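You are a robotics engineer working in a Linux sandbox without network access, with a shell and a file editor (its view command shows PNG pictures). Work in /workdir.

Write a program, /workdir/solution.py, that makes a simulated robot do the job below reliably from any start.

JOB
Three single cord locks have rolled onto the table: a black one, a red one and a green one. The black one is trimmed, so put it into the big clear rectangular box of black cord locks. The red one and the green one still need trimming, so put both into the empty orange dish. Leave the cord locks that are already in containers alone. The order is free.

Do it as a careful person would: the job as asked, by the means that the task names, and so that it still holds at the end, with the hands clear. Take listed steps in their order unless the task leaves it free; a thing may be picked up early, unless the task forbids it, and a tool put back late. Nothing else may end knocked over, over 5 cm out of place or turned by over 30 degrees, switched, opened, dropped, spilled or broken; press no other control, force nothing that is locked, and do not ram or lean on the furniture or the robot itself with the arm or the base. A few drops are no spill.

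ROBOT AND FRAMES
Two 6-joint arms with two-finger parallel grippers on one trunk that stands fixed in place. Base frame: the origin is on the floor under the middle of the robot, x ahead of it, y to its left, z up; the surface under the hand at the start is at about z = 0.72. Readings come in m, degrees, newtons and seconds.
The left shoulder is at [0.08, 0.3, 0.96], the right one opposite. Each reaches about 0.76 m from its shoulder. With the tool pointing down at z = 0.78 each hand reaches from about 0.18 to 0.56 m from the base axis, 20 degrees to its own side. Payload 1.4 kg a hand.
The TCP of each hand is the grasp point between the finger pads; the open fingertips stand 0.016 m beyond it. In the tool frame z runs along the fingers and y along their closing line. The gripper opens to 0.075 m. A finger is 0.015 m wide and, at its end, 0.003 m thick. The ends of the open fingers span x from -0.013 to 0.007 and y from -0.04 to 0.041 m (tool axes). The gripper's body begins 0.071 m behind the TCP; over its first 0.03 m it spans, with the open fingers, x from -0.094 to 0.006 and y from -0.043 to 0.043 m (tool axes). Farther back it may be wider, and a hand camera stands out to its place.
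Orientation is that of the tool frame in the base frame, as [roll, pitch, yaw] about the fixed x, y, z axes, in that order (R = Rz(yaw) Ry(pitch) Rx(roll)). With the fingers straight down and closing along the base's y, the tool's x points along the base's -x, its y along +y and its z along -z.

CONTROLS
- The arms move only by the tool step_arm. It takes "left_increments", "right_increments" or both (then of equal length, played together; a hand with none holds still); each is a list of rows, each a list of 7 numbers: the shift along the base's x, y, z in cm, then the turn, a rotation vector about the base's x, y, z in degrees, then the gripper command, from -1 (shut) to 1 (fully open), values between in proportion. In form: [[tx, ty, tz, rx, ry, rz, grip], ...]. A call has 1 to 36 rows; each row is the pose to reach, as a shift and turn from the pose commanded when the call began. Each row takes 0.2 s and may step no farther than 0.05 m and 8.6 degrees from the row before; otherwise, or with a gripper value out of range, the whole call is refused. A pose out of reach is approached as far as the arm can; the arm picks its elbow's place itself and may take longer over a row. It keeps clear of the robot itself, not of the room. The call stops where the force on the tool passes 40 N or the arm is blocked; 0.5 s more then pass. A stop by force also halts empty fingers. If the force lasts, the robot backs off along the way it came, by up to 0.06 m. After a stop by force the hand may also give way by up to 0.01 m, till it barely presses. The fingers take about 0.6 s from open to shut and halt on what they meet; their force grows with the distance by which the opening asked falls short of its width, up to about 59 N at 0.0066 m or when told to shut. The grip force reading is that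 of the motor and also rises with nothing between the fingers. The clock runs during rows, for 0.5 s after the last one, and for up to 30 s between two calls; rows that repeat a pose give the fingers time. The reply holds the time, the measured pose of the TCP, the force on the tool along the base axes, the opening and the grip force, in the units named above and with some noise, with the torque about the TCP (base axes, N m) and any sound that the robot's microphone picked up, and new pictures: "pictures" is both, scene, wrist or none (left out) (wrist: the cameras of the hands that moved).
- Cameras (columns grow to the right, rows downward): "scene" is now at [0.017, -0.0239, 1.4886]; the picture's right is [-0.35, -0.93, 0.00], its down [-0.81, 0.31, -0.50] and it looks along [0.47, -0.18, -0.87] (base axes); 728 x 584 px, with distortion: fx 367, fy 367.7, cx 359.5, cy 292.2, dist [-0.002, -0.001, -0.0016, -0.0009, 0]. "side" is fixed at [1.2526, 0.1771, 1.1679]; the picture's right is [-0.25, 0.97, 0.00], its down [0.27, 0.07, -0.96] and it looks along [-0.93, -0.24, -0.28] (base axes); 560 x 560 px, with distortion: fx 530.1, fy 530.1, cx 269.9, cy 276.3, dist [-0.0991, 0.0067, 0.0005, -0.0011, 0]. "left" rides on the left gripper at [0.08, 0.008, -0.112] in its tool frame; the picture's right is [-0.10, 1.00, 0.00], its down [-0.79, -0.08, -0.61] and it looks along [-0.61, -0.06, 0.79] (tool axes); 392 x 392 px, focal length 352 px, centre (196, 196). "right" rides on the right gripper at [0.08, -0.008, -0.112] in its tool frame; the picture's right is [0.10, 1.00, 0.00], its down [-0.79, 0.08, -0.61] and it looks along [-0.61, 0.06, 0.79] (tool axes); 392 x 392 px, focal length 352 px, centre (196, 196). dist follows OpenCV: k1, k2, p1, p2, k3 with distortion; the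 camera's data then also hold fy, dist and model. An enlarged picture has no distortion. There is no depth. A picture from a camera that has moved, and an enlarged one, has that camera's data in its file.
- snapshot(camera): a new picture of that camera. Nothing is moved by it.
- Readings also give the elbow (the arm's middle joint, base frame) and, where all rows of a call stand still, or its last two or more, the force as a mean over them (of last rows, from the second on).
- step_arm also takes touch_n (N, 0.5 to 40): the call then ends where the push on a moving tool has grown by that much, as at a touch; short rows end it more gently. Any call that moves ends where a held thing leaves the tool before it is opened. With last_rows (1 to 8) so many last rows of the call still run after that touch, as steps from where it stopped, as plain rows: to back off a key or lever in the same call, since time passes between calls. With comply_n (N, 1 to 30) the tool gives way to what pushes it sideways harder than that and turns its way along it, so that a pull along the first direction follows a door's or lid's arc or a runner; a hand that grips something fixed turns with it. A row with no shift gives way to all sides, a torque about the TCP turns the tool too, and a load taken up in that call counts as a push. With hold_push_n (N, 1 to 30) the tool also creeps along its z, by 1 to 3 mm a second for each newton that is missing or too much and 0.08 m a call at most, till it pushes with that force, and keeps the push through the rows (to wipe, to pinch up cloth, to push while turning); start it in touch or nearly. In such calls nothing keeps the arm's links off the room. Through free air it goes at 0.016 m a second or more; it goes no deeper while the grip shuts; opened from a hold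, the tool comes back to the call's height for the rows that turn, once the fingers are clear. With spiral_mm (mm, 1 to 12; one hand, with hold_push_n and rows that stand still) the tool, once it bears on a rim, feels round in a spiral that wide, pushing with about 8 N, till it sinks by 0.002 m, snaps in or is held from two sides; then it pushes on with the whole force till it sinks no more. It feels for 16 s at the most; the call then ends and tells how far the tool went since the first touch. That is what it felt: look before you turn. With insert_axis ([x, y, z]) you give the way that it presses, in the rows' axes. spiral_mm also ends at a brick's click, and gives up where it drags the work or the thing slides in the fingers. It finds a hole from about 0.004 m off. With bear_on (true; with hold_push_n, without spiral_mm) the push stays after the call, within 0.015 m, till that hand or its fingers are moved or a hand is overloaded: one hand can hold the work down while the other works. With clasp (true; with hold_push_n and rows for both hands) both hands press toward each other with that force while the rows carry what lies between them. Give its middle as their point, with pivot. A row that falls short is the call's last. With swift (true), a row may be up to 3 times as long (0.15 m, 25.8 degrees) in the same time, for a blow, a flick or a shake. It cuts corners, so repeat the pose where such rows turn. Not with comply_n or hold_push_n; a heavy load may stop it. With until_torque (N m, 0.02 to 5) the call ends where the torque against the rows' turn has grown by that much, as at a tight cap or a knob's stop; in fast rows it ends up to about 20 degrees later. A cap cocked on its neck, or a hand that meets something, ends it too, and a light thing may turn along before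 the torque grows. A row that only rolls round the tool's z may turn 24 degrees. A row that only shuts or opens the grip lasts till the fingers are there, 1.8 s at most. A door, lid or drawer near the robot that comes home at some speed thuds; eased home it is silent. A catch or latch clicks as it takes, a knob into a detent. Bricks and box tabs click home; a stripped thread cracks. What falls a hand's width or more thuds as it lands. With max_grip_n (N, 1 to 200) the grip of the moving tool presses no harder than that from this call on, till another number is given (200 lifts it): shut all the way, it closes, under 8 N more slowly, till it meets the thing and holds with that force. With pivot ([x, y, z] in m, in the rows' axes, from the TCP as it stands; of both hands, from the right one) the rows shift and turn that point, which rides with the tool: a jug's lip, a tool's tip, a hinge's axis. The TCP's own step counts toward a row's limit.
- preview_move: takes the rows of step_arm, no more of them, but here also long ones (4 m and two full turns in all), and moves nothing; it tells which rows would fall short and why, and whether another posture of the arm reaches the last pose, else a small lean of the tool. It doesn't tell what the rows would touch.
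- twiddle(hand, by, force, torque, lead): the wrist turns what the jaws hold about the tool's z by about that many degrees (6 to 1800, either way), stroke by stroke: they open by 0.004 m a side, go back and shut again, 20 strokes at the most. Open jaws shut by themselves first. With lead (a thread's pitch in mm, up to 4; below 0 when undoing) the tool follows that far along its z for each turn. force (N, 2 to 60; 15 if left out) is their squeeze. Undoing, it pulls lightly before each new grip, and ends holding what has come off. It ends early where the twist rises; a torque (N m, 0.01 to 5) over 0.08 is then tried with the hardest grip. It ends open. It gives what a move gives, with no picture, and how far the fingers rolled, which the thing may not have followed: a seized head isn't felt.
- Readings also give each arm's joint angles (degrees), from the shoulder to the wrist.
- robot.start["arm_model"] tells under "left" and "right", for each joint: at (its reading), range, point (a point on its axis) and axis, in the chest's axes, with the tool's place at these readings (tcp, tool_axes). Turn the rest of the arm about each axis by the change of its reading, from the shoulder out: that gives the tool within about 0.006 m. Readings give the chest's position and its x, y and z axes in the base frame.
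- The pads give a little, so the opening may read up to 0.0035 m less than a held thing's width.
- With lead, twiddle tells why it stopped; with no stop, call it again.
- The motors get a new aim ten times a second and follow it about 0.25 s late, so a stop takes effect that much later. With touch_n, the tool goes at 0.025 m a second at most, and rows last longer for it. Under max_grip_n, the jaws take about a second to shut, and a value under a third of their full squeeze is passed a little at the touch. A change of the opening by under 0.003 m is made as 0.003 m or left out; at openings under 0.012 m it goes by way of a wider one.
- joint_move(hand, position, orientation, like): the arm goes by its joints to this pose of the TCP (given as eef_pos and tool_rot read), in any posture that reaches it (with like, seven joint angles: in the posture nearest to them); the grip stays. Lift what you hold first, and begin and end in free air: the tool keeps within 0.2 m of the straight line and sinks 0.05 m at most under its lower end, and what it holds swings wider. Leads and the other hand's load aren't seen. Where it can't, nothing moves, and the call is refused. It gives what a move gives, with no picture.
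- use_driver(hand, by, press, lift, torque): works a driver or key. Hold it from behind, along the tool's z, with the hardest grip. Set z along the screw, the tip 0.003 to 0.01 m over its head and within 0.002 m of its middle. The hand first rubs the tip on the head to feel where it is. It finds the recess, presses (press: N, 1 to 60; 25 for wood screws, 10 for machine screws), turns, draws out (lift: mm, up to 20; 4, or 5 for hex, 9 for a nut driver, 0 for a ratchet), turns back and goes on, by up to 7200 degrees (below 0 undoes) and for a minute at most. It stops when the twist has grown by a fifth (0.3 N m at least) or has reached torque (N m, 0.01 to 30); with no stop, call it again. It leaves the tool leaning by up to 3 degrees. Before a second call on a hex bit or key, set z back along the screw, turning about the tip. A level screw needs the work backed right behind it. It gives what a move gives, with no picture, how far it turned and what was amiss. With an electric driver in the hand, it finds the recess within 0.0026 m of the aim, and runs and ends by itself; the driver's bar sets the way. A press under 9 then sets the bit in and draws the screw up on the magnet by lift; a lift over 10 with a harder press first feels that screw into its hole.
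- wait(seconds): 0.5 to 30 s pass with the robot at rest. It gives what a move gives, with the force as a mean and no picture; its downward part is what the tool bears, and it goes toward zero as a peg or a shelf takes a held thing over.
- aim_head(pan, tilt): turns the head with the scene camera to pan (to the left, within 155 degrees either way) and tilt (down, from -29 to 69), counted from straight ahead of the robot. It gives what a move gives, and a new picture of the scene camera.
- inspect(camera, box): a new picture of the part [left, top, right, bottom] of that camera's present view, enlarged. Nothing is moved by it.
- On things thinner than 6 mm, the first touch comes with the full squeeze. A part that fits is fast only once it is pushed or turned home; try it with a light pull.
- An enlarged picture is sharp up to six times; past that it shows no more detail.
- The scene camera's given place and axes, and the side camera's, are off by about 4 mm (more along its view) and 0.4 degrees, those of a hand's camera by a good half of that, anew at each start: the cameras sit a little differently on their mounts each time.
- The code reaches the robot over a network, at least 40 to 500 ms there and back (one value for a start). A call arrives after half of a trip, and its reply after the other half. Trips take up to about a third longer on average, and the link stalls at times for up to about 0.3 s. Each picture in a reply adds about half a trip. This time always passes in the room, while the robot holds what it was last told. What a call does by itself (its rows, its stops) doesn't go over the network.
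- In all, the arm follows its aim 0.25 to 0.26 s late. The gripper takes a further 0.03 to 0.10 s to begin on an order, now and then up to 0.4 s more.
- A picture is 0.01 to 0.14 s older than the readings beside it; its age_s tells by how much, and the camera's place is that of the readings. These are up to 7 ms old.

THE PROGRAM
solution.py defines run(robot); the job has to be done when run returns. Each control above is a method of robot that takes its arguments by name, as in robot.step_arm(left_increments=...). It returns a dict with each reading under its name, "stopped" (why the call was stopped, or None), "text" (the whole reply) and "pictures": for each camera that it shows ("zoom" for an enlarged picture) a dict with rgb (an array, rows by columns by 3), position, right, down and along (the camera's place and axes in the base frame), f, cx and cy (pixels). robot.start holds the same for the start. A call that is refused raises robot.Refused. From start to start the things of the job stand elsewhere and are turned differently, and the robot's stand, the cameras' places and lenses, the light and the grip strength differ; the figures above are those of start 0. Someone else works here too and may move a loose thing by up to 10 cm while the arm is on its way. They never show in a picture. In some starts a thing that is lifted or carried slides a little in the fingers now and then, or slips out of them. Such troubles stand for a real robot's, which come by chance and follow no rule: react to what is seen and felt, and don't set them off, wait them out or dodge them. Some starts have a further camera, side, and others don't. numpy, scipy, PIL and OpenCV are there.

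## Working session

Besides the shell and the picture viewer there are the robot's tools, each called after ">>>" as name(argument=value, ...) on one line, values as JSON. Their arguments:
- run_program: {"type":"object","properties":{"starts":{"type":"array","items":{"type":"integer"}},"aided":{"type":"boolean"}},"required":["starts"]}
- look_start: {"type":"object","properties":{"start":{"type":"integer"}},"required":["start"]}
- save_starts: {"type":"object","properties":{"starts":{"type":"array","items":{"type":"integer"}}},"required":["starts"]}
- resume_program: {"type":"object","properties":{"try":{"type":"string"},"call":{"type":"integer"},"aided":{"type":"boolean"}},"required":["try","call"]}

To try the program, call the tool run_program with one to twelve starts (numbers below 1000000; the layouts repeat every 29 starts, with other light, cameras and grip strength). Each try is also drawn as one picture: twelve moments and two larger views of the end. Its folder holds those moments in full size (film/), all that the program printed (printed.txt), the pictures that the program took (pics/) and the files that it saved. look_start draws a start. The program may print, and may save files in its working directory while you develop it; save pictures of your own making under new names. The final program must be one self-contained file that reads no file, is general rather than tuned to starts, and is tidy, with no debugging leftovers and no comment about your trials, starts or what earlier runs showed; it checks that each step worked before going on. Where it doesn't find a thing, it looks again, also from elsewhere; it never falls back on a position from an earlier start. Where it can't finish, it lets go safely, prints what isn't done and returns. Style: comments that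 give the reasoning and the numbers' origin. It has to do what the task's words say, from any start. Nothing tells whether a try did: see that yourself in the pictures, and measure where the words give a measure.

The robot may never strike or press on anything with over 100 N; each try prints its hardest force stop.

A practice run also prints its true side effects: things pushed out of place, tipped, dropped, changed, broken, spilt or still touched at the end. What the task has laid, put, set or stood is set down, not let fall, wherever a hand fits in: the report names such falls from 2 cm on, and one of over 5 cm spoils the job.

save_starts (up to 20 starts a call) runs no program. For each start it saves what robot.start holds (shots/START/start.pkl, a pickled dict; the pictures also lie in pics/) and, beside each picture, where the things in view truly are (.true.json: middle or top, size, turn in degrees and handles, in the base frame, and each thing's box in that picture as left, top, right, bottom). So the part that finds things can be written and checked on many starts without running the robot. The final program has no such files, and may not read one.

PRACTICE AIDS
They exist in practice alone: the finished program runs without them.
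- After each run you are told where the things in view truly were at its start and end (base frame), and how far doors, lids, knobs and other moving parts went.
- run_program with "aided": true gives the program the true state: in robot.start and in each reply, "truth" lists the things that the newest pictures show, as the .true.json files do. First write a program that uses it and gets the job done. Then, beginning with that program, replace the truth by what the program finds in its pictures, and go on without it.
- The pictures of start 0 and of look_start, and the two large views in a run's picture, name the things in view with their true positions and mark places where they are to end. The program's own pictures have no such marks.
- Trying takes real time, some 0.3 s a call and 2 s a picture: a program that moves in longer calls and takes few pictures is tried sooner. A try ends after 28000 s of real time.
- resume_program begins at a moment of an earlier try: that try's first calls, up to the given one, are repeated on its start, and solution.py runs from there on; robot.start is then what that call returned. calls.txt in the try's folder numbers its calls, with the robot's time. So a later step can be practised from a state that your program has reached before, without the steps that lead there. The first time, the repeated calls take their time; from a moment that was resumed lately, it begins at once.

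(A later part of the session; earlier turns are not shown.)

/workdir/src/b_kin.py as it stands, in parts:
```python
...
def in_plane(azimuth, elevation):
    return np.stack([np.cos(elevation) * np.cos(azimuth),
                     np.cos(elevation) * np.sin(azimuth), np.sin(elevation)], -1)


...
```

```bash
cd /workdir; cat > src/a_head.py <<'E'
"""Sort three loose cord locks: black into the clear box, red and green into the dish.

The head camera finds the box, the dish and the locks. A hand's camera then
guides its fingers onto a lock, and the same views calibrate the arm, whose
readings are some degrees off. The box is deep and far, so as a rule only one
arm fits into it: the other one first lays the black lock where that arm can
take it, and a box that is too far is drawn nearer and pushed back afterwards.
"""
from dataclasses import dataclass

import cv2
import numpy as np
from scipy.optimize import least_squares
from scipy.spatial import ConvexHull
from scipy.spatial.transform import Rotation

# Sizes in metres, measured in enlarged pictures and by touch.
TABLE = 0.72
FLOOR = TABLE + 0.004  # inside the box and the dish
LOCK_R = 0.008  # a lock is a ball with a flat above and below ...
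LOCK_MID = 0.0064  # ... so that its middle is this high over what it lies on,
CAP_END, CAP_R = 0.0128, 0.0045  # and its sprung plunger ends in a cap
DISH_R, DISH_FLOOR_R, DISH_TOP = 0.1, 0.058, TABLE + 0.037
BOX_HALF = np.array([0.1565, 0.1425])  # to the outside of the rim
BOX_TOP, BOX_RIM, BOX_TAPER = TABLE + 0.135, 0.013, 0.09
COLOURS = ("red", "green", "black")


@dataclass
class Lock:
    colour: str
    pos: np.ndarray  # the ball's middle
    plunger: float  # azimuth of the plunger, degrees


@dataclass
class Box:
    centre: np.ndarray  # x, y
    axes: np.ndarray  # rows: along the long side, along the short side

    def local(self, points):
        return (points[..., :2] - self.centre) @ self.axes.T

    def outside(self, points):
        """Level distance from the rim's outline, negative within it."""
        over = abs(self.local(points)) - BOX_HALF
        return np.linalg.norm(np.maximum(over, 0), axis=-1) + np.minimum(over.max(-1), 0)

    def corners(self, inset=0.0):
        signs = np.array([[1, 1], [1, -1], [-1, -1], [-1, 1]])
        return self.centre + (signs * (BOX_HALF - inset)) @ self.axes
E
cat > src/c_see.py <<'E'

# -------------------------------------------------------------------- pictures


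def at_height(xy, z):
    xy = np.asarray(xy, float)[..., :2]
    return np.concatenate([xy, np.full(xy.shape[:-1] + (1,), z)], -1)


def unit(v):
    return v / np.linalg.norm(v, axis=-1, keepdims=True)


def circle(count):
    angles = np.arange(count) * 2 * np.pi / count
    return np.stack([np.cos(angles), np.sin(angles)], -1)


def project(pic, points):
    """Pixels of base-frame points; enlarged pictures have no distortion."""
    d = points - pic["position"]
    depth = np.maximum(d @ pic["along"], 1e-3)
    return np.stack([pic["cx"] + pic["f"] * (d @ pic["right"]) / depth,
                     pic["cy"] + pic["f"] * (d @ pic["down"]) / depth], -1)


def sample(image, pixels):
    """Values at a 2-D array of pixel places, 0 outside the picture."""
    pixels = (pixels - 0.5).astype(np.float32)
    return cv2.remap(image.astype(np.float32), pixels[..., 0], pixels[..., 1], cv2.INTER_LINEAR)


def top_view(pic, z, low, high, step):
    """The picture as laid on a level plane, and each cell's x, y."""
    cells = np.stack(np.meshgrid(np.arange(low[0], high[0], step),
                                 np.arange(low[1], high[1], step), indexing="ij"), -1)
    return sample(pic["rgb"], project(pic, at_height(cells, z))), cells


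def disc_kernel(inner, outer):
    """Mean over a ring, radii in cells."""
    n = int(np.ceil(outer))
    radius = np.hypot(*np.mgrid[-n:n + 1, -n:n + 1])
    ring = ((radius >= inner) & (radius <= outer)).astype(np.float32)
    return ring / ring.sum()


def paleness(rgb):
    """High on wood, yellow sheet and dish; low on all three locks.

    Each lock lacks red or green light, and each ground has both.
    """
    return np.minimum(rgb[..., 0], rgb[..., 1]).astype(np.float32) + 8


def colour_of(rgb):
    r, g, b = np.asarray(rgb, float) + 4
    if r > 1.9 * g and r > 1.5 * b:
        return "red"
    if g > 1.45 * r and g > 1.12 * b:
        return "green"
    return "black" if b > 0.85 * max(r, g) else None


def find_dish(pic, low, high):
    """The middle of the orange disc of the dish's size, or None."""
    step = 0.002
    view, cells = top_view(pic, DISH_TOP, low, high, step)
    r, g, b = np.moveaxis(view, -1, 0) + 1
    # Red things in the room have less green, brown wood has less blue.
    orange = ((r > 1.5 * g) & (g > 0.24 * r) & (b > 0.14 * r) & (r > 1.6 * b) & (r > 90)).astype(np.float32)
    inside, rim, around = (cv2.filter2D(orange, -1, disc_kernel(a / step, c / step), borderType=cv2.BORDER_CONSTANT)
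                           for a, c in ((0, DISH_R), (DISH_R - 0.01, DISH_R), (DISH_R, DISH_R + 0.01)))
    score = inside + rim - 2 * around
    best = np.unravel_index(score.argmax(), score.shape)
    return cells[best] if score[best] > 0.9 else None


def rim_contrast(pic, blue, centres, yaw):
    """How well a box's rim fits at each centre: 0 not at all, 1 all round.

    The rim is a band of double plastic, bluer than what lies beside it. On the
    side that faces the camera its skirt hides the edge, so that one is left out.
    """
    axes = np.array([[np.cos(yaw), np.sin(yaw)], [-np.sin(yaw), np.cos(yaw)]])
    along = np.linspace(-0.85, 0.85, 14)[:, None]
    view = unit(np.mean(centres, 0) - pic["position"][:2])
    total = weight = 0
    for i, sign in ((0, 1), (0, -1), (1, 1), (1, -1)):
        normal = sign * axes[i]
        edge = centres[:, None] + BOX_HALF[i] * normal + along * BOX_HALF[1 - i] * axes[1 - i]
        for inset, away in ((0.0, normal), (BOX_RIM, -normal)):
            if away @ view > -0.3:
                on, off = (sample(blue, project(pic, at_height(edge - inset * normal + d * away, BOX_TOP)))
                           for d in (-0.003, 0.003))
                total = total + np.tanh((on - off) / 0.08).mean(-1)
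                weight += 1
    return total / weight, axes


def find_box(pic, low, high):
    """The box from its rim, searched around each large heap of black, or None."""
    step = 0.004
    view, cells = top_view(pic, TABLE + 0.035, low, high, step)  # the heap's top
    black = ((view[..., 0] < 60) & (view[..., 2] > 1.15 * view[..., 0] + 2)).astype(np.float32)
    heap = cv2.filter2D(black, -1, disc_kernel(0, 0.11 / step), borderType=cv2.BORDER_CONSTANT)
    blue = np.log(cv2.GaussianBlur(pic["rgb"][..., 2].astype(np.float32), (0, 0), 1.0) + 20)
    best_score, best_box = 0.4, None
    while heap.max() > 0.25:
        centre = cells[np.unravel_index(heap.argmax(), heap.shape)]
        heap[np.linalg.norm(cells - centre, axis=-1) < 0.2] = 0
        yaw = 0.0
        for reach, fine, turn, fine_turn in ((0.09, 0.004, 90, 2.0), (0.005, 0.001, 2, 0.5)):
            offsets = np.arange(-reach, reach + fine / 2, fine)
            centres = centre + np.stack(np.meshgrid(offsets, offsets), -1).reshape(-1, 2)
            yaws = yaw + np.radians(np.arange(-turn, turn + fine_turn / 2, fine_turn))
            fits = [rim_contrast(pic, blue, centres, a) for a in yaws]
            scores = np.array([fit[0] for fit in fits])
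            i, j = np.unravel_index(scores.argmax(), scores.shape)
            yaw, centre = yaws[i], centres[j]
        if scores[i, j] > best_score:
            best_score, best_box = scores[i, j], Box(centre, fits[i][1])
    return best_box


def dark_spots(view, cells, radius):
    """Lock-sized dark spots on a paler ground, the most distinct first.

    Gives (colour, cell); radius is the lock's, in cells of the view.
    """
    pale = np.log(paleness(view))
    core = cv2.filter2D(pale, -1, disc_kernel(0, 0.75 * radius))
    contrast = cv2.filter2D(pale, -1, disc_kernel(1.4 * radius, 2 * radius)) - core
    peaks = (contrast > 0.3) & (contrast == cv2.dilate(contrast, np.ones((int(2 * radius),) * 2)))
    mean = cv2.filter2D(view, -1, disc_kernel(0, 0.7 * radius))
    spots = []
    for i, j in zip(*np.nonzero(peaks)):
        ring = (np.array([j, i]) + 0.5 + 1.75 * radius * circle(24))[None]
        ground = sample(view, ring)[0]
        # The plunger, a neighbour or the table's edge may darken part of the
        # ring. A blue ground is another container, not the table or the dish.
        free = np.mean((sample(pale, ring)[0] > core[i, j] + 0.4) & (ground[:, 2] < 1.25 * ground[:, 0]))
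        colour = colour_of(mean[i, j])
        if colour and free > 0.55:
            spots.append((free * contrast[i, j], colour, cells[i, j]))
    return [spot[1:] for spot in sorted(spots, key=lambda spot: -spot[0])]


def facing_plane(pic, point):
    """Two unit vectors across the line of sight to a point, and its range."""
    sight = unit(point - pic["position"])
    right = unit(np.cross(pic["down"], sight))
    return np.array([right, np.cross(sight, right)]), np.linalg.norm(point - pic["position"])


def fit_ball(pic, guess):
    """A lock's middle from its outline: the circle's size gives the range.

    The plunger, the flats and shadows lie off that circle and are outvoted.
    None where no such circle is found near the guess.
    """
    rng = np.random.default_rng(0)
    pale = cv2.GaussianBlur(paleness(pic["rgb"]), (0, 0), 0.8)
    spokes, radii = circle(120), np.arange(0.5, 1.6, 0.01) * LOCK_R
    for _ in range(2):
        plane, distance = facing_plane(pic, guess)
        profile = sample(pale, project(pic, guess + (spokes[:, None] * radii[:, None]) @ plane))
        # The square root keeps a shadow's edge weaker than the lock's own.
        rise = cv2.Sobel(cv2.GaussianBlur(np.sqrt(profile), (9, 1), 1.5), -1, 1, 0, ksize=1)
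        edge = spokes * radii[rise.argmax(1)][:, None] / LOCK_R
        terms, square = np.c_[2 * edge, np.ones(len(edge))], dot(edge, edge)
        triples = (rng.integers(0, 120, (400, 1)) + rng.integers(12, 48, (400, 3)).cumsum(1)) % 120
        circles = (np.linalg.pinv(terms[triples]) @ square[triples][..., None])[..., 0]
        for tolerance in (0.025, 0.025, 0.02, 0.02):
            radius = np.sqrt(np.maximum(circles[:, 2] + dot(circles[:, :2], circles[:, :2]), 0))
            misfit = abs(np.linalg.norm(edge - circles[:, None, :2], axis=-1) - radius[:, None])
            votes = (misfit < tolerance) & (abs(radius - 1) < 0.25)[:, None]
            best = votes.sum(1).argmax()
            if votes[best].sum() < 30:
                return None
            middle, size, agreed = circles[best, :2], radius[best], votes[best]
            circles = np.linalg.lstsq(terms[agreed], square[agreed], rcond=None)[0][None]
        sight = unit(guess + LOCK_R * middle @ plane - pic["position"])
        guess = pic["position"] + sight * np.hypot(distance / size, LOCK_R)
    return guess if agreed.mean() > 0.4 else None


def plunger_azimuth(pic, middle):
    """The level direction in which the plunger best explains the dark beside the ball."""
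    plane, _ = facing_plane(pic, middle)
    scale = 20 / LOCK_R  # cells per metre
    offsets = np.stack(np.meshgrid(np.arange(-40, 41), np.arange(-40, 41)), -1) / scale
    pale = np.log(sample(paleness(pic["rgb"]), project(pic, middle + offsets @ plane)))
    radius = np.linalg.norm(offsets, axis=-1) / LOCK_R
    beside = (radius > 1.05) & (radius < 2)
    dark = np.clip(0.5 * (np.median(pale[radius < 0.9]) + np.median(pale[beside])) - pale, -0.3, 0.3)
    scores, azimuths = [], np.arange(0, 360, 4)
    for azimuth in np.radians(azimuths):
        axis = in_plane(azimuth, 0.0)
        ring = CAP_R * circle(12) @ np.array([np.cross(UP, axis), UP])
        outline = np.vstack([ring + CAP_END * axis, 0.8 * ring + 0.007 * axis]) @ plane.T
        mask = np.zeros(pale.shape, np.uint8)
        cv2.fillConvexPoly(mask, cv2.convexHull(np.round(outline * scale + 40).astype(np.int32)), 1)
        scores.append(dark[beside & (mask > 0)].sum())
    return float(azimuths[np.argmax(scores)])


def find_fingertips(pic, pos, rot, gap):
    """How far the hand's camera sits from its given place (tool axes), or None.

    Each fingertip's outline is slid over the picture till it lies on the edge
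    from dark to bright; the two shifts and their difference give all three axes.
    """
    bright = np.log(cv2.GaussianBlur(pic["rgb"][..., 0].astype(np.float32), (0, 0), 1.0) + 10)
    pixel = pic["f"] / 0.15 / 1000  # pixels to a millimetre at the fingertips
    steps = np.arange(-7, 7.01, 0.125) * pixel
    shifts = np.stack(np.meshgrid(steps, steps), -1).reshape(-1, 2)
    tips, seen = [], []
    for sign in (-1, 1):
        # Outer edge, end and back edge of a finger, as averaged from many pictures.
        outline = np.array([[7.0, 4.6, 0], [5.0, 3.3, 16], [4.6, 0.5, 16], [-5.6, 0.5, 16], [-11.7, 0.5, 7.5]]) / 1000
        outline[:, 1] = sign * (outline[:, 1] + gap / 2)
        corners = project(pic, pos + outline @ rot.T)
        part = np.linspace(0.1, 0.9, 6)[:, None, None]
        points = (corners[:-1] + part * np.diff(corners, axis=0)).reshape(-1, 2)
        normals = np.tile(unit(np.diff(corners, axis=0))[:, ::-1] * [1, -1], (6, 1))
        normals *= np.sign(dot(normals, points - corners.mean(0)))[:, None] * 0.4 * pixel
        rise = sample(bright, points + shifts[:, None] + normals) - sample(bright, points + shifts[:, None] - normals)
        score = np.tanh(rise / 0.4).mean(1)
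        if score.max() < 0.5:
            return None
        tips.append(outline[2])
        seen.append(corners[2] + shifts[score.argmax()])
    fit = least_squares(lambda mm: (project(pic, pos + (tips - mm / 1000) @ rot.T) - seen).ravel() / pixel, np.zeros(3))
    return fit.x / 1000 if abs(fit.fun).max() < 0.5 and abs(fit.x).max() < 8 else None
E
cat > dev/t_see.py <<'E'
import pickle,json,time,sys
exec(''.join(open(f'src/{n}.py').read() for n in('a_head','b_kin','c_see')))
np.set_printoptions(suppress=True,linewidth=170,precision=1)
low,high=(.1,-.5),(1.0,.5)
M=[]
for i in range(40):
    s=pickle.load(open(f'shots/{i}/start.pkl','rb')); p=s['pictures']['scene']
    T=json.load(open(f'shots/{i}/pics/000_scene.true.json'))['things']; g=lambda n:[t for t in T if t['name']==n]
    t0=time.time(); d=find_dish(p,low,high); b=find_box(p,low,high)
    view,cells=top_view(p,TABLE+LOCK_MID,(.15,-.45),(.85,.45),.001); sp=dark_spots(view,cells,8)
    L=np.array([t['centre'][:2] for t in g('cord lock')])
    e=[min(L-c,key=np.linalg.norm)*1000 for _,c in sp]; off=-np.mean([x for x in e if np.linalg.norm(x)<20],0)
    tb=g('storage box')[0]
    P=np.array(s['right_eef_pos']);R=Rotation.from_euler('xyz',s['right_tool_rot'],degrees=True).as_matrix()
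    m=find_fingertips(s['pictures']['right'],P,R,s['right_finger_gap']); M.append(m)
    print(i,'off',off,'dish',None if d is None else (d-g('plastic dish')[0]['centre'][:2])*1000-off,'box',None if b is None else ((b.centre-tb['centre'][:2])*1000-off,round((np.degrees(np.arctan2(*b.axes[0,::-1]))-tb['yaw']+90)%180-90)),''.join(c[0].upper() if np.linalg.norm(x)<20 else c[0] for (c,_),x in zip(sp,e)),None if m is None else m*1000)
M=np.array([m for m in M if m is not None])*1000; print(M.mean(0),M.std(0),time.time()-t0)
E
python3 dev/t_see.py | sed 's/array//g'
```

```text
0 off [6.  2.7] dish [-5.   0.3] box (([ 2. , -1.7]), 0) BRGrbbrbbrrbrbrrrbrbrbrbrrr [ 0.7 -0.5 -1.5]
1 off [-1.  -3.3] dish [-4.   2.3] box (([-7. ,  0.3]), 0) BRGrbbbrrbrbbbbrrrbrbbbrrbb [-3.3  0.1  1.1]
2 off [ 1.3 -4. ] dish [-1.3 -1. ] box (([-2.3,  2. ]), 0) BRGbrrbbbbbbbbrrbbrrbbrb [ 2.  -0.1 -0.6]
3 off [-9.3  2.3] dish [ 0.3 -0.3] box (([-3.7,  1.7]), 2) BRGrbbbbbbbbrrbbbrrbbbbbbrrrbrbb [-3.8 -3.2  5.1]
4 off [-3.5 -3. ] dish [-1.5 -1. ] box (([-4.5,  2. ]), 0) rRbGbbrbrbbrbbbrbbrbbrbbb [ 1.1 -2.6 -4.4]
5 off [-5.7  2.3] dish [-3.3 -1.3] box (([ 0.7, -0.3]), 2) BRGbbbbrbbrbbbbrrbrbrbrbbbbbbbr [-1.2  0.5  1.7]
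6 off [10.5  8.5] dish [-6.5 -2.5] box (([-2.5, -2.5]), 0) RGrbbrbrrbbrbbbbbbbb [1.9 0.9 1. ]
7 off [-5.  1.] dish [-2. -2.] box (([-1.,  1.]), 0) BRGrbbbbbrbbbrbbbbrbbb [0.5 0.9 0.1]
8 off [-1.3  3.7] dish [-1.7  0.3] box (([-0.7,  0.3]), 0) BRrbGbbbbbbbrbrrrbbbbbb [ 0.6 -0.1 -1.7]
9 off [10. -5.] dish [-6. -1.] box (([-3., -3.]), -1) RrGrbbbbbbbrrbbbbbbbbbrbbb [-2.1 -3.4  1. ]
10 off [-7.3  5.3] dish [-3.7 -2.3] box (([ 3.3, -1.3]), 0) RBrGbbbrbbbbrbbbbrbbrrbbbbbbbbb [ 5.4 -0.9 -4.2]
11 off [-11.3  -6.3] dish [0.3 0.3] box (([-6.7,  6.3]), 0) BRrGbbbbrbrbrbbbbbbbbbb [2.  0.9 0.8]
12 off [-1.7  3. ] dish [-3.3 -1. ] box (([-4.3, -2. ]), 1) BRGbrrrbbrbrrbbrbbb [ 0.4  0.6 -0.4]
13 off [-10.7  -4. ] dish [-1.3 -2. ] box (([-4.3,  4. ]), 0) BrGRbbbrbbrbbbbbbbbbrbrb [ 2.2 -1.5 -3. ]
14 off [0.  1.5] dish [-1.  -2.5] box (([-4. ,  1.5]), 0) RbrGbbbbbrrbbrbrbbbbbbbbbbrrb [-1.2  1.1 -0.4]
15 off [-3.  -1.3] dish [-3.   0.3] box (([-1. ,  1.3]), -2) BRGrbbbbrbrrrrbbbbbbrbrbbbb [ 1.6 -0.3  1.3]
16 off [ 1.  -1.7] dish [-1.  -0.3] box (([-3. , -0.3]), 0) BRrGbbbbbbrbbbrrbrbbbrbbb [ 0.6 -0.8  1.2]
17 off [-5.5  5.5] dish [-3.5 -1.5] box (([-3.5, -1.5]), 1) RrGbbbbrbrbbbrbrbbbbbb [-2.   0.6  0.2]
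18 off [-5.  1.] dish [-1. -1.] box (([-4.,  5.]), 0) Rrrbbrrbbbbbbbbrbbbbbbbrb [ 2.1 -0.8 -4.3]
19 off [ 7.3 -3.3] dish [-4.3 -0.7] box (([-1.3, -1.7]), 0) BRGrbrbbbbbbbbbrrrrbbrrb [ 0.5 -0.1  2.2]
20 off [ 5.5 -1. ] dish [-3.5 -0. ] box (([-5.5,  1. ]), 0) RrGbbbbrbbrbrbrbbbbbbrbrrbb [ 1.1 -1.5 -0.5]
21 off [-3. 11.] dish [-2. -3.] box (([-3.,  1.]), 0) BRrGbbbbbrbrbbrbbrrbbbrrrrr [-0.4  1.9 -0.3]
22 off [-1.7 -2.7] dish [-2.3  1.7] box (([-5.3, -0.3]), 2) BRrGbbbbbbrrbbrbrrbbbrrrr [-2.4 -1.9  2.9]
23 off [-3.  5.] dish [-0.  2.] box (([-5.,  2.]), 0) BRGrbbbbrbbbrrbrbbbbbbbbbbbbbb [ 1.  -0.4 -0.1]
24 off [ 0.  -0.5] dish [-5.  -0.5] box (([ 2. , -0.5]), 1) BRrrbrbbbbbbrbbbbbb [ 0.1 -0.4 -1.4]
25 off [  3. -11.] dish [-3. -1.] box (([-3.,  2.]), 1) BRGrbbbrrbrbbbbbrbbrbbbbbbbbr [ 1.1 -0.1  0.9]
26 off [4. 8.] dish [-2. -1.] box (([-6.,  2.]), 0) BRrGrbbrbbrbrbbrbbrbbbbbbb [-1.2 -1.6  0.6]
27 off [15.  9.] dish [-4. -3.] box (([ 7., -8.]), -1) bRgrrbbrbbbbbbbbrbbrbbb [ 2.   0.8 -3.2]
28 off [-3.7 -2.3] dish [-4.3 -0.7] box (([-2.3, -0.7]), 0) RBGrbrrbrbbbrbbrbbbbbbbrbb [-0.7 -1.5 -0. ]
29 off [ 9. -6.] dish [-4. -1.] box (([-1., -0.]), 0) rRbbbbbrrbbbrrrbrrrrrbbrbrrr [-3.4  0.   0.1]
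30 off [-6.5  5. ] dish [-0.5 -0. ] box (([-0.5,  3. ]), 2) RrGbbbbrrbbbbbbbbrrbbb [-1.4 -1.1 -1.5]
31 off [-4. -1.] dish [-0. -0.] box (([-5.,  4.]), 0) rBRGbrrbrbrbbbbbrb [-0.3  0.5  0.9]
32 off [-8.3 -8.7] dish [1.3 2.7] box (([-5.7,  4.7]), -1) rBRbrGbbrbbrbrrbrbbbrrrbrbbbr [-0.7 -1.5  3.3]
33 off [1. 2.] dish [-2. -0.] box (([-3.,  1.]), 0) BRrbGbrbrbrbbbbrbbrbrrbb [ 1.2 -1.  -0.8]
34 off [-3.5  1. ] dish [-1.5 -0. ] box (([-6.5,  4. ]), 0) RrGrrbbrrrbrbbrbbbbrbbbbrrb [ 0.4 -2.7 -2.1]
35 off [ 7. -8.] dish [-1.  2.] box (([-4.,  1.]), 2) RGrbbrbbbbrbrbrbbbbbbbrbb [-1.9 -1.1 -1.8]
36 off [3. 8.] dish [-6. -3.] box (([-3., -3.]), -1) RGrrbbrbbbrbbbbbbrrrbrbrbbrb [-1.6  1.   2.3]
37 off [-3.7 -5. ] dish [0.7 1. ] box (([-2.3,  2. ]), 2) BRGrbbbbbbbrbbrbbbbbbbbrrrbb [ 1.1 -1.2 -0.8]
38 off [7.7 3. ] dish [-7.7 -3. ] box (([-0.7, -6. ]), -1) BGRbrrbrbbbbrbrbbb [-2.7  0.4  0.3]
39 off [-13.3   2. ] dish [ 0.3 -1. ] box (([-2.7,  1. ]), 0) BRGrbbbbbbbrrbbbbrbbrbbbbbbrb [-0.9 -0.6  0.4]
[-0.  -0.5 -0.1] [1.9 1.2 2. ] 1.3043556213378906
```

```bash
cd /workdir && ls -la . src dev runs && cat src/a_head.py src/b_kin.py
```

```text
.:
total 36
drwxr-xr-x  8 agent agent 4096 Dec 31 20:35 .
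drwxr-xr-x 22 root  root  4096 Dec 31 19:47 ..
drwxr-xr-x  2 agent agent 4096 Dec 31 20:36 dev
drwxr-xr-x  2 agent agent 4096 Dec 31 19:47 pics
drwxr-xr-x  9 agent agent 4096 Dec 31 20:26 runs
drwxr-xr-x 42 agent agent 4096 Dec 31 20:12 shots
-rw-r--r--  1 agent agent 3017 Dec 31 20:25 solution.py
drwxr-xr-x  2 agent agent 4096 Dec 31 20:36 src
drwxr-xr-x  3 agent agent 4096 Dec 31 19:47 start0

dev:
total 15020
drwxr-xr-x 2 agent agent    4096 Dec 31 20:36 .
drwxr-xr-x 8 agent agent    4096 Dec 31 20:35 ..
-rw-r--r-- 1 agent agent   80809 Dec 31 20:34 a.png
-rw-r--r-- 1 agent agent    2737 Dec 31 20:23 an1.py
-rw-r--r-- 1 agent agent 1167511 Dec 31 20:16 b.png
-rw-r--r-- 1 agent agent    1862 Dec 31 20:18 boxopt.py
-rw-r--r-- 1 agent agent    1733 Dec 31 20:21 core0.py
-rw-r--r-- 1 agent agent     947 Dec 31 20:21 e1.py
-rw-r--r-- 1 agent agent    1683 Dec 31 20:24 e2.py
-rw-r--r-- 1 agent agent    1284 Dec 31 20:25 e3.py
-rw-r--r-- 1 agent agent    2652 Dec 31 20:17 kin.py
-rw-r--r-- 1 agent agent    1308 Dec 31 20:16 lib.py
-rw-r--r-- 1 agent agent 2953467 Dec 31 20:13 m0.png
-rw-r--r-- 1 agent agent 2736752 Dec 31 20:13 m1.png
-rw-r--r-- 1 agent agent 2876313 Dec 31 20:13 m2.png
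-rw-r--r-- 1 agent agent 2740940 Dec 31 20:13 m3.png
-rw-r--r-- 1 agent agent 2747775 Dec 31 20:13 m4.png
-rw-r--r-- 1 agent agent     406 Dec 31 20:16 mm.py
-rw-r--r-- 1 agent agent     652 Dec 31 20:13 mont.py
-rw-r--r-- 1 agent agent     785 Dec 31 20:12 summ.py
-rw-r--r-- 1 agent agent    1406 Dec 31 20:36 t_see.py

runs:
total 36
drwxr-xr-x 9 agent agent 4096 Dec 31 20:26 .
drwxr-xr-x 8 agent agent 4096 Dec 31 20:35 ..
drwxr-xr-x 4 agent agent 4096 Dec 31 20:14 003_start1
drwxr-xr-x 4 agent agent 4096 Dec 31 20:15 004_start1
drwxr-xr-x 4 agent agent 4096 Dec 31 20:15 005_start1
drwxr-xr-x 4 agent agent 4096 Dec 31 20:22 006_start10
drwxr-xr-x 4 agent agent 4096 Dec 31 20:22 006_start39
drwxr-xr-x 4 agent agent 4096 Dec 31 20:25 007_start16
drwxr-xr-x 4 agent agent 4096 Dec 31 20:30 008_start16

src:
total 28
drwxr-xr-x 2 agent agent  4096 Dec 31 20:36 .
drwxr-xr-x 8 agent agent  4096 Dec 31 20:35 ..
-rw-r--r-- 1 agent agent  2000 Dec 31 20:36 a_head.py
-rw-r--r-- 1 agent agent  3536 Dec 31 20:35 b_kin.py
-rw-r--r-- 1 agent agent 11583 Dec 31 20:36 c_see.py
"""Sort three loose cord locks: black into the clear box, red and green into the dish.

The head camera finds the box, the dish and the locks. A hand's camera then
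guides its fingers onto a lock, and the same views calibrate the arm, whose
readings are some degrees off. The box is deep and far, so as a rule only one
arm fits into it: the other one first lays the black lock where that arm can
take it, and a box that is too far is drawn nearer and pushed back afterwards.
"""
from dataclasses import dataclass

import cv2
import numpy as np
from scipy.optimize import least_squares
from scipy.spatial import ConvexHull
from scipy.spatial.transform import Rotation

# Sizes in metres, measured in enlarged pictures and by touch.
TABLE = 0.72
FLOOR = TABLE + 0.004  # inside the box and the dish
LOCK_R = 0.008  # a lock is a ball with a flat above and below ...
LOCK_MID = 0.0064  # ... so that its middle is this high over what it lies on,
CAP_END, CAP_R = 0.0128, 0.0045  # and its sprung plunger ends in a cap
DISH_R, DISH_FLOOR_R, DISH_TOP = 0.1, 0.058, TABLE + 0.037
BOX_HALF = np.array([0.1565, 0.1425])  # to the outside of the rim
BOX_TOP, BOX_RIM, BOX_TAPER = TABLE + 0.135, 0.013, 0.09
COLOURS = ("red", "green", "black")


@dataclass
class Lock:
    colour: str
    pos: np.ndarray  # the ball's middle
    plunger: float  # azimuth of the plunger, degrees


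@dataclass
class Box:
    centre: np.ndarray  # x, y
    axes: np.ndarray  # rows: along the long side, along the short side

    def local(self, points):
        return (points[..., :2] - self.centre) @ self.axes.T

    def outside(self, points):
        """Level distance from the rim's outline, negative within it."""
        over = abs(self.local(points)) - BOX_HALF
        return np.linalg.norm(np.maximum(over, 0), axis=-1) + np.minimum(over.max(-1), 0)

    def corners(self, inset=0.0):
        signs = np.array([[1, 1], [1, -1], [-1, -1], [-1, 1]])
        return self.centre + (signs * (BOX_HALF - inset)) @ self.axes

# ---------------------------------------------------------------- arm geometry

SIDE = {"left": 1, "right": -1}
# From robot.start["arm_model"]: upper arm, forearm, pitch joint to wrist
# centre, wrist centre to TCP along the tool's z and along its x.
UPPER, FORE, WRIST, HAND, HAND_X = 0.264, 0.2522, 0.074, 0.1664, 0.044
SPAN = 0.5145  # shoulder to pitch joint at the most: just short of straight
UP = np.array([0.0, 0.0, 1.0])


def dot(a, b):
    return (a * b).sum(-1)


def turret(side):
    """Where the arm's upright first axis stands, at the shoulder's height."""
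    return np.array([0.06, 0.3 * SIDE[side], 0.96])


def in_plane(azimuth, elevation):
    return np.stack([np.cos(elevation) * np.cos(azimuth),
                     np.cos(elevation) * np.sin(azimuth), np.sin(elevation)], -1)


def forward(side, q):
    """Tool pose for q = (turret, shoulder, elbow, pitch, yaw, roll) in radians.

    Also gives the elbow, the pitch joint and the wrist centre.
    """
    azimuth, yaw, roll = q[..., 0], q[..., 4:5], q[..., 5:6]
    slope = np.cumsum(q[..., 1:4], -1)
    out, link = in_plane(azimuth, 0 * azimuth), in_plane(azimuth, slope[..., 2])
    across = np.cross(UP, out)
    elbow = turret(side) + 0.02 * out + UPPER * in_plane(azimuth, slope[..., 0])
    pitch = elbow + FORE * in_plane(azimuth, slope[..., 1])
    wrist = pitch + WRIST * link
    z = np.cos(yaw) * link + np.sin(yaw) * across
    x = np.cross(across, link)
    x = np.cos(roll) * x + np.sin(roll) * np.cross(z, x)
    rot = np.stack([x, np.cross(z, x), z], -1)
    return wrist + HAND_X * x + HAND * z, rot, (elbow, pitch, wrist)


def inverse(side, pos, rot):
    """Joint angles (elbow up) and whether the pose is in reach.

    A pose that is too far is drawn in toward the shoulder's upright axis.
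    """
    x, z = rot[..., 0], rot[..., 2]
    wrist = pos - HAND_X * x - HAND * z - turret(side)
    azimuth = np.arctan2(wrist[..., 1], wrist[..., 0])
    out = in_plane(azimuth, 0 * azimuth)
    across = np.cross(UP, out)
    slope = np.arctan2(z[..., 2], dot(z, out))
    slope = np.where(slope > np.pi / 2, slope - 2 * np.pi, slope)
    link = in_plane(azimuth, slope)
    x0 = np.cross(across, link)
    pitch = wrist - WRIST * link - 0.02 * out
    far, high = dot(pitch, out), pitch[..., 2]
    limit = np.sqrt(np.maximum(SPAN ** 2 - high ** 2, 0))
    in_span = far <= limit
    far = np.minimum(far, limit)
    span2 = far ** 2 + high ** 2
    elbow = -np.arccos(np.clip((span2 - UPPER ** 2 - FORE ** 2) / (2 * UPPER * FORE), -1, 1))
    shoulder = np.arctan2(high, far) - np.arctan2(FORE * np.sin(elbow), UPPER + FORE * np.cos(elbow))
    q = np.stack([azimuth, shoulder, elbow, slope - shoulder - elbow,
                  np.arcsin(np.clip(dot(z, across), -1, 1)),
                  np.arctan2(dot(x, np.cross(z, x0)), dot(x, x0))], -1)
    # The pitch joint's range is -74..102 degrees as counted here, the roll's
    # +-118; a few degrees are kept for the errors of the readings.
    deg = np.degrees(q)
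    return q, in_span & (deg[..., 3] > -96) & (deg[..., 3] < 68) & (abs(deg[..., 5]) < 112)


def attitude(azimuth, lean, roll):
    """Tool axes with the fingers leaning from straight down toward an azimuth.

    Degrees. At roll 0 the closing line is level and the camera is underneath.
    """
    angles = np.stack(np.broadcast_arrays(azimuth, 180.0 - np.asarray(lean), roll), -1)
    rot = Rotation.from_euler("ZYZ", angles.reshape(-1, 3), degrees=True).as_matrix()
    return rot.reshape(angles.shape[:-1] + (3, 3))
```

```bash
cd /workdir && cat src/c_see.py
```

```text
# -------------------------------------------------------------------- pictures


def at_height(xy, z):
    xy = np.asarray(xy, float)[..., :2]
    return np.concatenate([xy, np.full(xy.shape[:-1] + (1,), z)], -1)


def unit(v):
    return v / np.linalg.norm(v, axis=-1, keepdims=True)


def circle(count):
    angles = np.arange(count) * 2 * np.pi / count
    return np.stack([np.cos(angles), np.sin(angles)], -1)


def project(pic, points):
    """Pixels of base-frame points; enlarged pictures have no distortion."""
    d = points - pic["position"]
    depth = np.maximum(d @ pic["along"], 1e-3)
    return np.stack([pic["cx"] + pic["f"] * (d @ pic["right"]) / depth,
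                     pic["cy"] + pic["f"] * (d @ pic["down"]) / depth], -1)


def sample(image, pixels):
    """Values at a 2-D array of pixel places, 0 outside the picture."""
    pixels = (pixels - 0.5).astype(np.float32)
    return cv2.remap(image.astype(np.float32), pixels[..., 0], pixels[..., 1], cv2.INTER_LINEAR)


def top_view(pic, z, low, high, step):
    """The picture as laid on a level plane, and each cell's x, y."""
    cells = np.stack(np.meshgrid(np.arange(low[0], high[0], step),
                                 np.arange(low[1], high[1], step), indexing="ij"), -1)
    return sample(pic["rgb"], project(pic, at_height(cells, z))), cells


def disc_kernel(inner, outer):
    """Mean over a ring, radii in cells."""
    n = int(np.ceil(outer))
    radius = np.hypot(*np.mgrid[-n:n + 1, -n:n + 1])
    ring = ((radius >= inner) & (radius <= outer)).astype(np.float32)
    return ring / ring.sum()


def paleness(rgb):
    """High on wood, yellow sheet and dish; low on all three locks.

    Each lock lacks red or green light, and each ground has both.
    """
    return np.minimum(rgb[..., 0], rgb[..., 1]).astype(np.float32) + 8


def colour_of(rgb):
    r, g, b = np.asarray(rgb, float) + 4
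    if r > 1.9 * g and r > 1.5 * b:
        return "red"
    if g > 1.45 * r and g > 1.12 * b:
        return "green"
    return "black" if b > 0.85 * max(r, g) else None


def find_dish(pic, low, high):
    """The middle of the orange disc of the dish's size, or None."""
    step = 0.002
    view, cells = top_view(pic, DISH_TOP, low, high, step)
    r, g, b = np.moveaxis(view, -1, 0) + 1
    # Red things in the room have less green, brown wood has less blue.
    orange = ((r > 1.5 * g) & (g > 0.24 * r) & (b > 0.14 * r) & (r > 1.6 * b) & (r > 90)).astype(np.float32)
    inside, rim, around = (cv2.filter2D(orange, -1, disc_kernel(a / step, c / step), borderType=cv2.BORDER_CONSTANT)
                           for a, c in ((0, DISH_R), (DISH_R - 0.01, DISH_R), (DISH_R, DISH_R + 0.01)))
    score = inside + rim - 2 * around
    best = np.unravel_index(score.argmax(), score.shape)
    return cells[best] if score[best] > 0.9 else None


def rim_contrast(pic, blue, centres, yaw):
    """How well a box's rim fits at each centre: 0 not at all, 1 all round.

    The rim is a band of double plastic, bluer than what lies beside it. On the
    side that faces the camera its skirt hides the edge, so that one is left out.
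    """
    axes = np.array([[np.cos(yaw), np.sin(yaw)], [-np.sin(yaw), np.cos(yaw)]])
    along = np.linspace(-0.85, 0.85, 14)[:, None]
    view = unit(np.mean(centres, 0) - pic["position"][:2])
    total = weight = 0
    for i, sign in ((0, 1), (0, -1), (1, 1), (1, -1)):
        normal = sign * axes[i]
        edge = centres[:, None] + BOX_HALF[i] * normal + along * BOX_HALF[1 - i] * axes[1 - i]
        for inset, away in ((0.0, normal), (BOX_RIM, -normal)):
            if away @ view > -0.3:
                on, off = (sample(blue, project(pic, at_height(edge - inset * normal + d * away, BOX_TOP)))
                           for d in (-0.003, 0.003))
                total = total + np.tanh((on - off) / 0.08).mean(-1)
                weight += 1
    return total / weight, axes


def find_box(pic, low, high):
    """The box from its rim, searched around each large heap of black, or None."""
    step = 0.004
    view, cells = top_view(pic, TABLE + 0.035, low, high, step)  # the heap's top
    black = ((view[..., 0] < 60) & (view[..., 2] > 1.15 * view[..., 0] + 2)).astype(np.float32)
    heap = cv2.filter2D(black, -1, disc_kernel(0, 0.11 / step), borderType=cv2.BORDER_CONSTANT)
    blue = np.log(cv2.GaussianBlur(pic["rgb"][..., 2].astype(np.float32), (0, 0), 1.0) + 20)
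    best_score, best_box = 0.4, None
    while heap.max() > 0.25:
        centre = cells[np.unravel_index(heap.argmax(), heap.shape)]
        heap[np.linalg.norm(cells - centre, axis=-1) < 0.2] = 0
        yaw = 0.0
        for reach, fine, turn, fine_turn in ((0.09, 0.004, 90, 2.0), (0.005, 0.001, 2, 0.5)):
            offsets = np.arange(-reach, reach + fine / 2, fine)
            centres = centre + np.stack(np.meshgrid(offsets, offsets), -1).reshape(-1, 2)
            yaws = yaw + np.radians(np.arange(-turn, turn + fine_turn / 2, fine_turn))
            fits = [rim_contrast(pic, blue, centres, a) for a in yaws]
            scores = np.array([fit[0] for fit in fits])
            i, j = np.unravel_index(scores.argmax(), scores.shape)
            yaw, centre = yaws[i], centres[j]
        if scores[i, j] > best_score:
            best_score, best_box = scores[i, j], Box(centre, fits[i][1])
    return best_box


def dark_spots(view, cells, radius):
    """Lock-sized dark spots on a paler ground, the most distinct first.

    Gives (colour, cell); radius is the lock's, in cells of the view.
    """
    pale = np.log(paleness(view))
    core = cv2.filter2D(pale, -1, disc_kernel(0, 0.75 * radius))
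    contrast = cv2.filter2D(pale, -1, disc_kernel(1.4 * radius, 2 * radius)) - core
    peaks = (contrast > 0.3) & (contrast == cv2.dilate(contrast, np.ones((int(2 * radius),) * 2)))
    mean = cv2.filter2D(view, -1, disc_kernel(0, 0.7 * radius))
    spots = []
    for i, j in zip(*np.nonzero(peaks)):
        ring = (np.array([j, i]) + 0.5 + 1.75 * radius * circle(24))[None]
        ground = sample(view, ring)[0]
        # The plunger, a neighbour or the table's edge may darken part of the
        # ring. A blue ground is another container, not the table or the dish.
        free = np.mean((sample(pale, ring)[0] > core[i, j] + 0.4) & (ground[:, 2] < 1.25 * ground[:, 0]))
        colour = colour_of(mean[i, j])
        if colour and free > 0.55:
            spots.append((free * contrast[i, j], colour, cells[i, j]))
    return [spot[1:] for spot in sorted(spots, key=lambda spot: -spot[0])]


def facing_plane(pic, point):
    """Two unit vectors across the line of sight to a point, and its range."""
    sight = unit(point - pic["position"])
    right = unit(np.cross(pic["down"], sight))
    return np.array([right, np.cross(sight, right)]), np.linalg.norm(point - pic["position"])


def fit_ball(pic, guess):
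    """A lock's middle from its outline: the circle's size gives the range.

    The plunger, the flats and shadows lie off that circle and are outvoted.
    None where no such circle is found near the guess.
    """
    rng = np.random.default_rng(0)
    pale = cv2.GaussianBlur(paleness(pic["rgb"]), (0, 0), 0.8)
    spokes, radii = circle(120), np.arange(0.5, 1.6, 0.01) * LOCK_R
    for _ in range(2):
        plane, distance = facing_plane(pic, guess)
        profile = sample(pale, project(pic, guess + (spokes[:, None] * radii[:, None]) @ plane))
        # The square root keeps a shadow's edge weaker than the lock's own.
        rise = cv2.Sobel(cv2.GaussianBlur(np.sqrt(profile), (9, 1), 1.5), -1, 1, 0, ksize=1)
        edge = spokes * radii[rise.argmax(1)][:, None] / LOCK_R
        terms, square = np.c_[2 * edge, np.ones(len(edge))], dot(edge, edge)
        triples = (rng.integers(0, 120, (400, 1)) + rng.integers(12, 48, (400, 3)).cumsum(1)) % 120
        circles = (np.linalg.pinv(terms[triples]) @ square[triples][..., None])[..., 0]
        for tolerance in (0.025, 0.025, 0.02, 0.02):
            radius = np.sqrt(np.maximum(circles[:, 2] + dot(circles[:, :2], circles[:, :2]), 0))
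            misfit = abs(np.linalg.norm(edge - circles[:, None, :2], axis=-1) - radius[:, None])
            votes = (misfit < tolerance) & (abs(radius - 1) < 0.25)[:, None]
            best = votes.sum(1).argmax()
            if votes[best].sum() < 30:
                return None
            middle, size, agreed = circles[best, :2], radius[best], votes[best]
            circles = np.linalg.lstsq(terms[agreed], square[agreed], rcond=None)[0][None]
        sight = unit(guess + LOCK_R * middle @ plane - pic["position"])
        guess = pic["position"] + sight * np.hypot(distance / size, LOCK_R)
    return guess if agreed.mean() > 0.4 else None


def plunger_azimuth(pic, middle):
    """The level direction in which the plunger best explains the dark beside the ball."""
    plane, _ = facing_plane(pic, middle)
    scale = 20 / LOCK_R  # cells per metre
    offsets = np.stack(np.meshgrid(np.arange(-40, 41), np.arange(-40, 41)), -1) / scale
    pale = np.log(sample(paleness(pic["rgb"]), project(pic, middle + offsets @ plane)))
    radius = np.linalg.norm(offsets, axis=-1) / LOCK_R
    beside = (radius > 1.05) & (radius < 2)
    dark = np.clip(0.5 * (np.median(pale[radius < 0.9]) + np.median(pale[beside])) - pale, -0.3, 0.3)
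    scores, azimuths = [], np.arange(0, 360, 4)
    for azimuth in np.radians(azimuths):
        axis = in_plane(azimuth, 0.0)
        ring = CAP_R * circle(12) @ np.array([np.cross(UP, axis), UP])
        outline = np.vstack([ring + CAP_END * axis, 0.8 * ring + 0.007 * axis]) @ plane.T
        mask = np.zeros(pale.shape, np.uint8)
        cv2.fillConvexPoly(mask, cv2.convexHull(np.round(outline * scale + 40).astype(np.int32)), 1)
        scores.append(dark[beside & (mask > 0)].sum())
    return float(azimuths[np.argmax(scores)])


def find_fingertips(pic, pos, rot, gap):
    """How far the hand's camera sits from its given place (tool axes), or None.

    Each fingertip's outline is slid over the picture till it lies on the edge
    from dark to bright; the two shifts and their difference give all three axes.
    """
    bright = np.log(cv2.GaussianBlur(pic["rgb"][..., 0].astype(np.float32), (0, 0), 1.0) + 10)
    pixel = pic["f"] / 0.15 / 1000  # pixels to a millimetre at the fingertips
    steps = np.arange(-7, 7.01, 0.125) * pixel
    shifts = np.stack(np.meshgrid(steps, steps), -1).reshape(-1, 2)
    tips, seen = [], []
    for sign in (-1, 1):
        # Outer edge, end and back edge of a finger, as averaged from many pictures.
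        outline = np.array([[7.0, 4.6, 0], [5.0, 3.3, 16], [4.6, 0.5, 16], [-5.6, 0.5, 16], [-11.7, 0.5, 7.5]]) / 1000
        outline[:, 1] = sign * (outline[:, 1] + gap / 2)
        corners = project(pic, pos + outline @ rot.T)
        part = np.linspace(0.1, 0.9, 6)[:, None, None]
        points = (corners[:-1] + part * np.diff(corners, axis=0)).reshape(-1, 2)
        normals = np.tile(unit(np.diff(corners, axis=0))[:, ::-1] * [1, -1], (6, 1))
        normals *= np.sign(dot(normals, points - corners.mean(0)))[:, None] * 0.4 * pixel
        rise = sample(bright, points + shifts[:, None] + normals) - sample(bright, points + shifts[:, None] - normals)
        score = np.tanh(rise / 0.4).mean(1)
        if score.max() < 0.5:
            return None
        tips.append(outline[2])
        seen.append(corners[2] + shifts[score.argmax()])
    fit = least_squares(lambda mm: (project(pic, pos + (tips - mm / 1000) @ rot.T) - seen).ravel() / pixel, np.zeros(3))
    return fit.x / 1000 if abs(fit.fun).max() < 0.5 and abs(fit.x).max() < 8 else None
```

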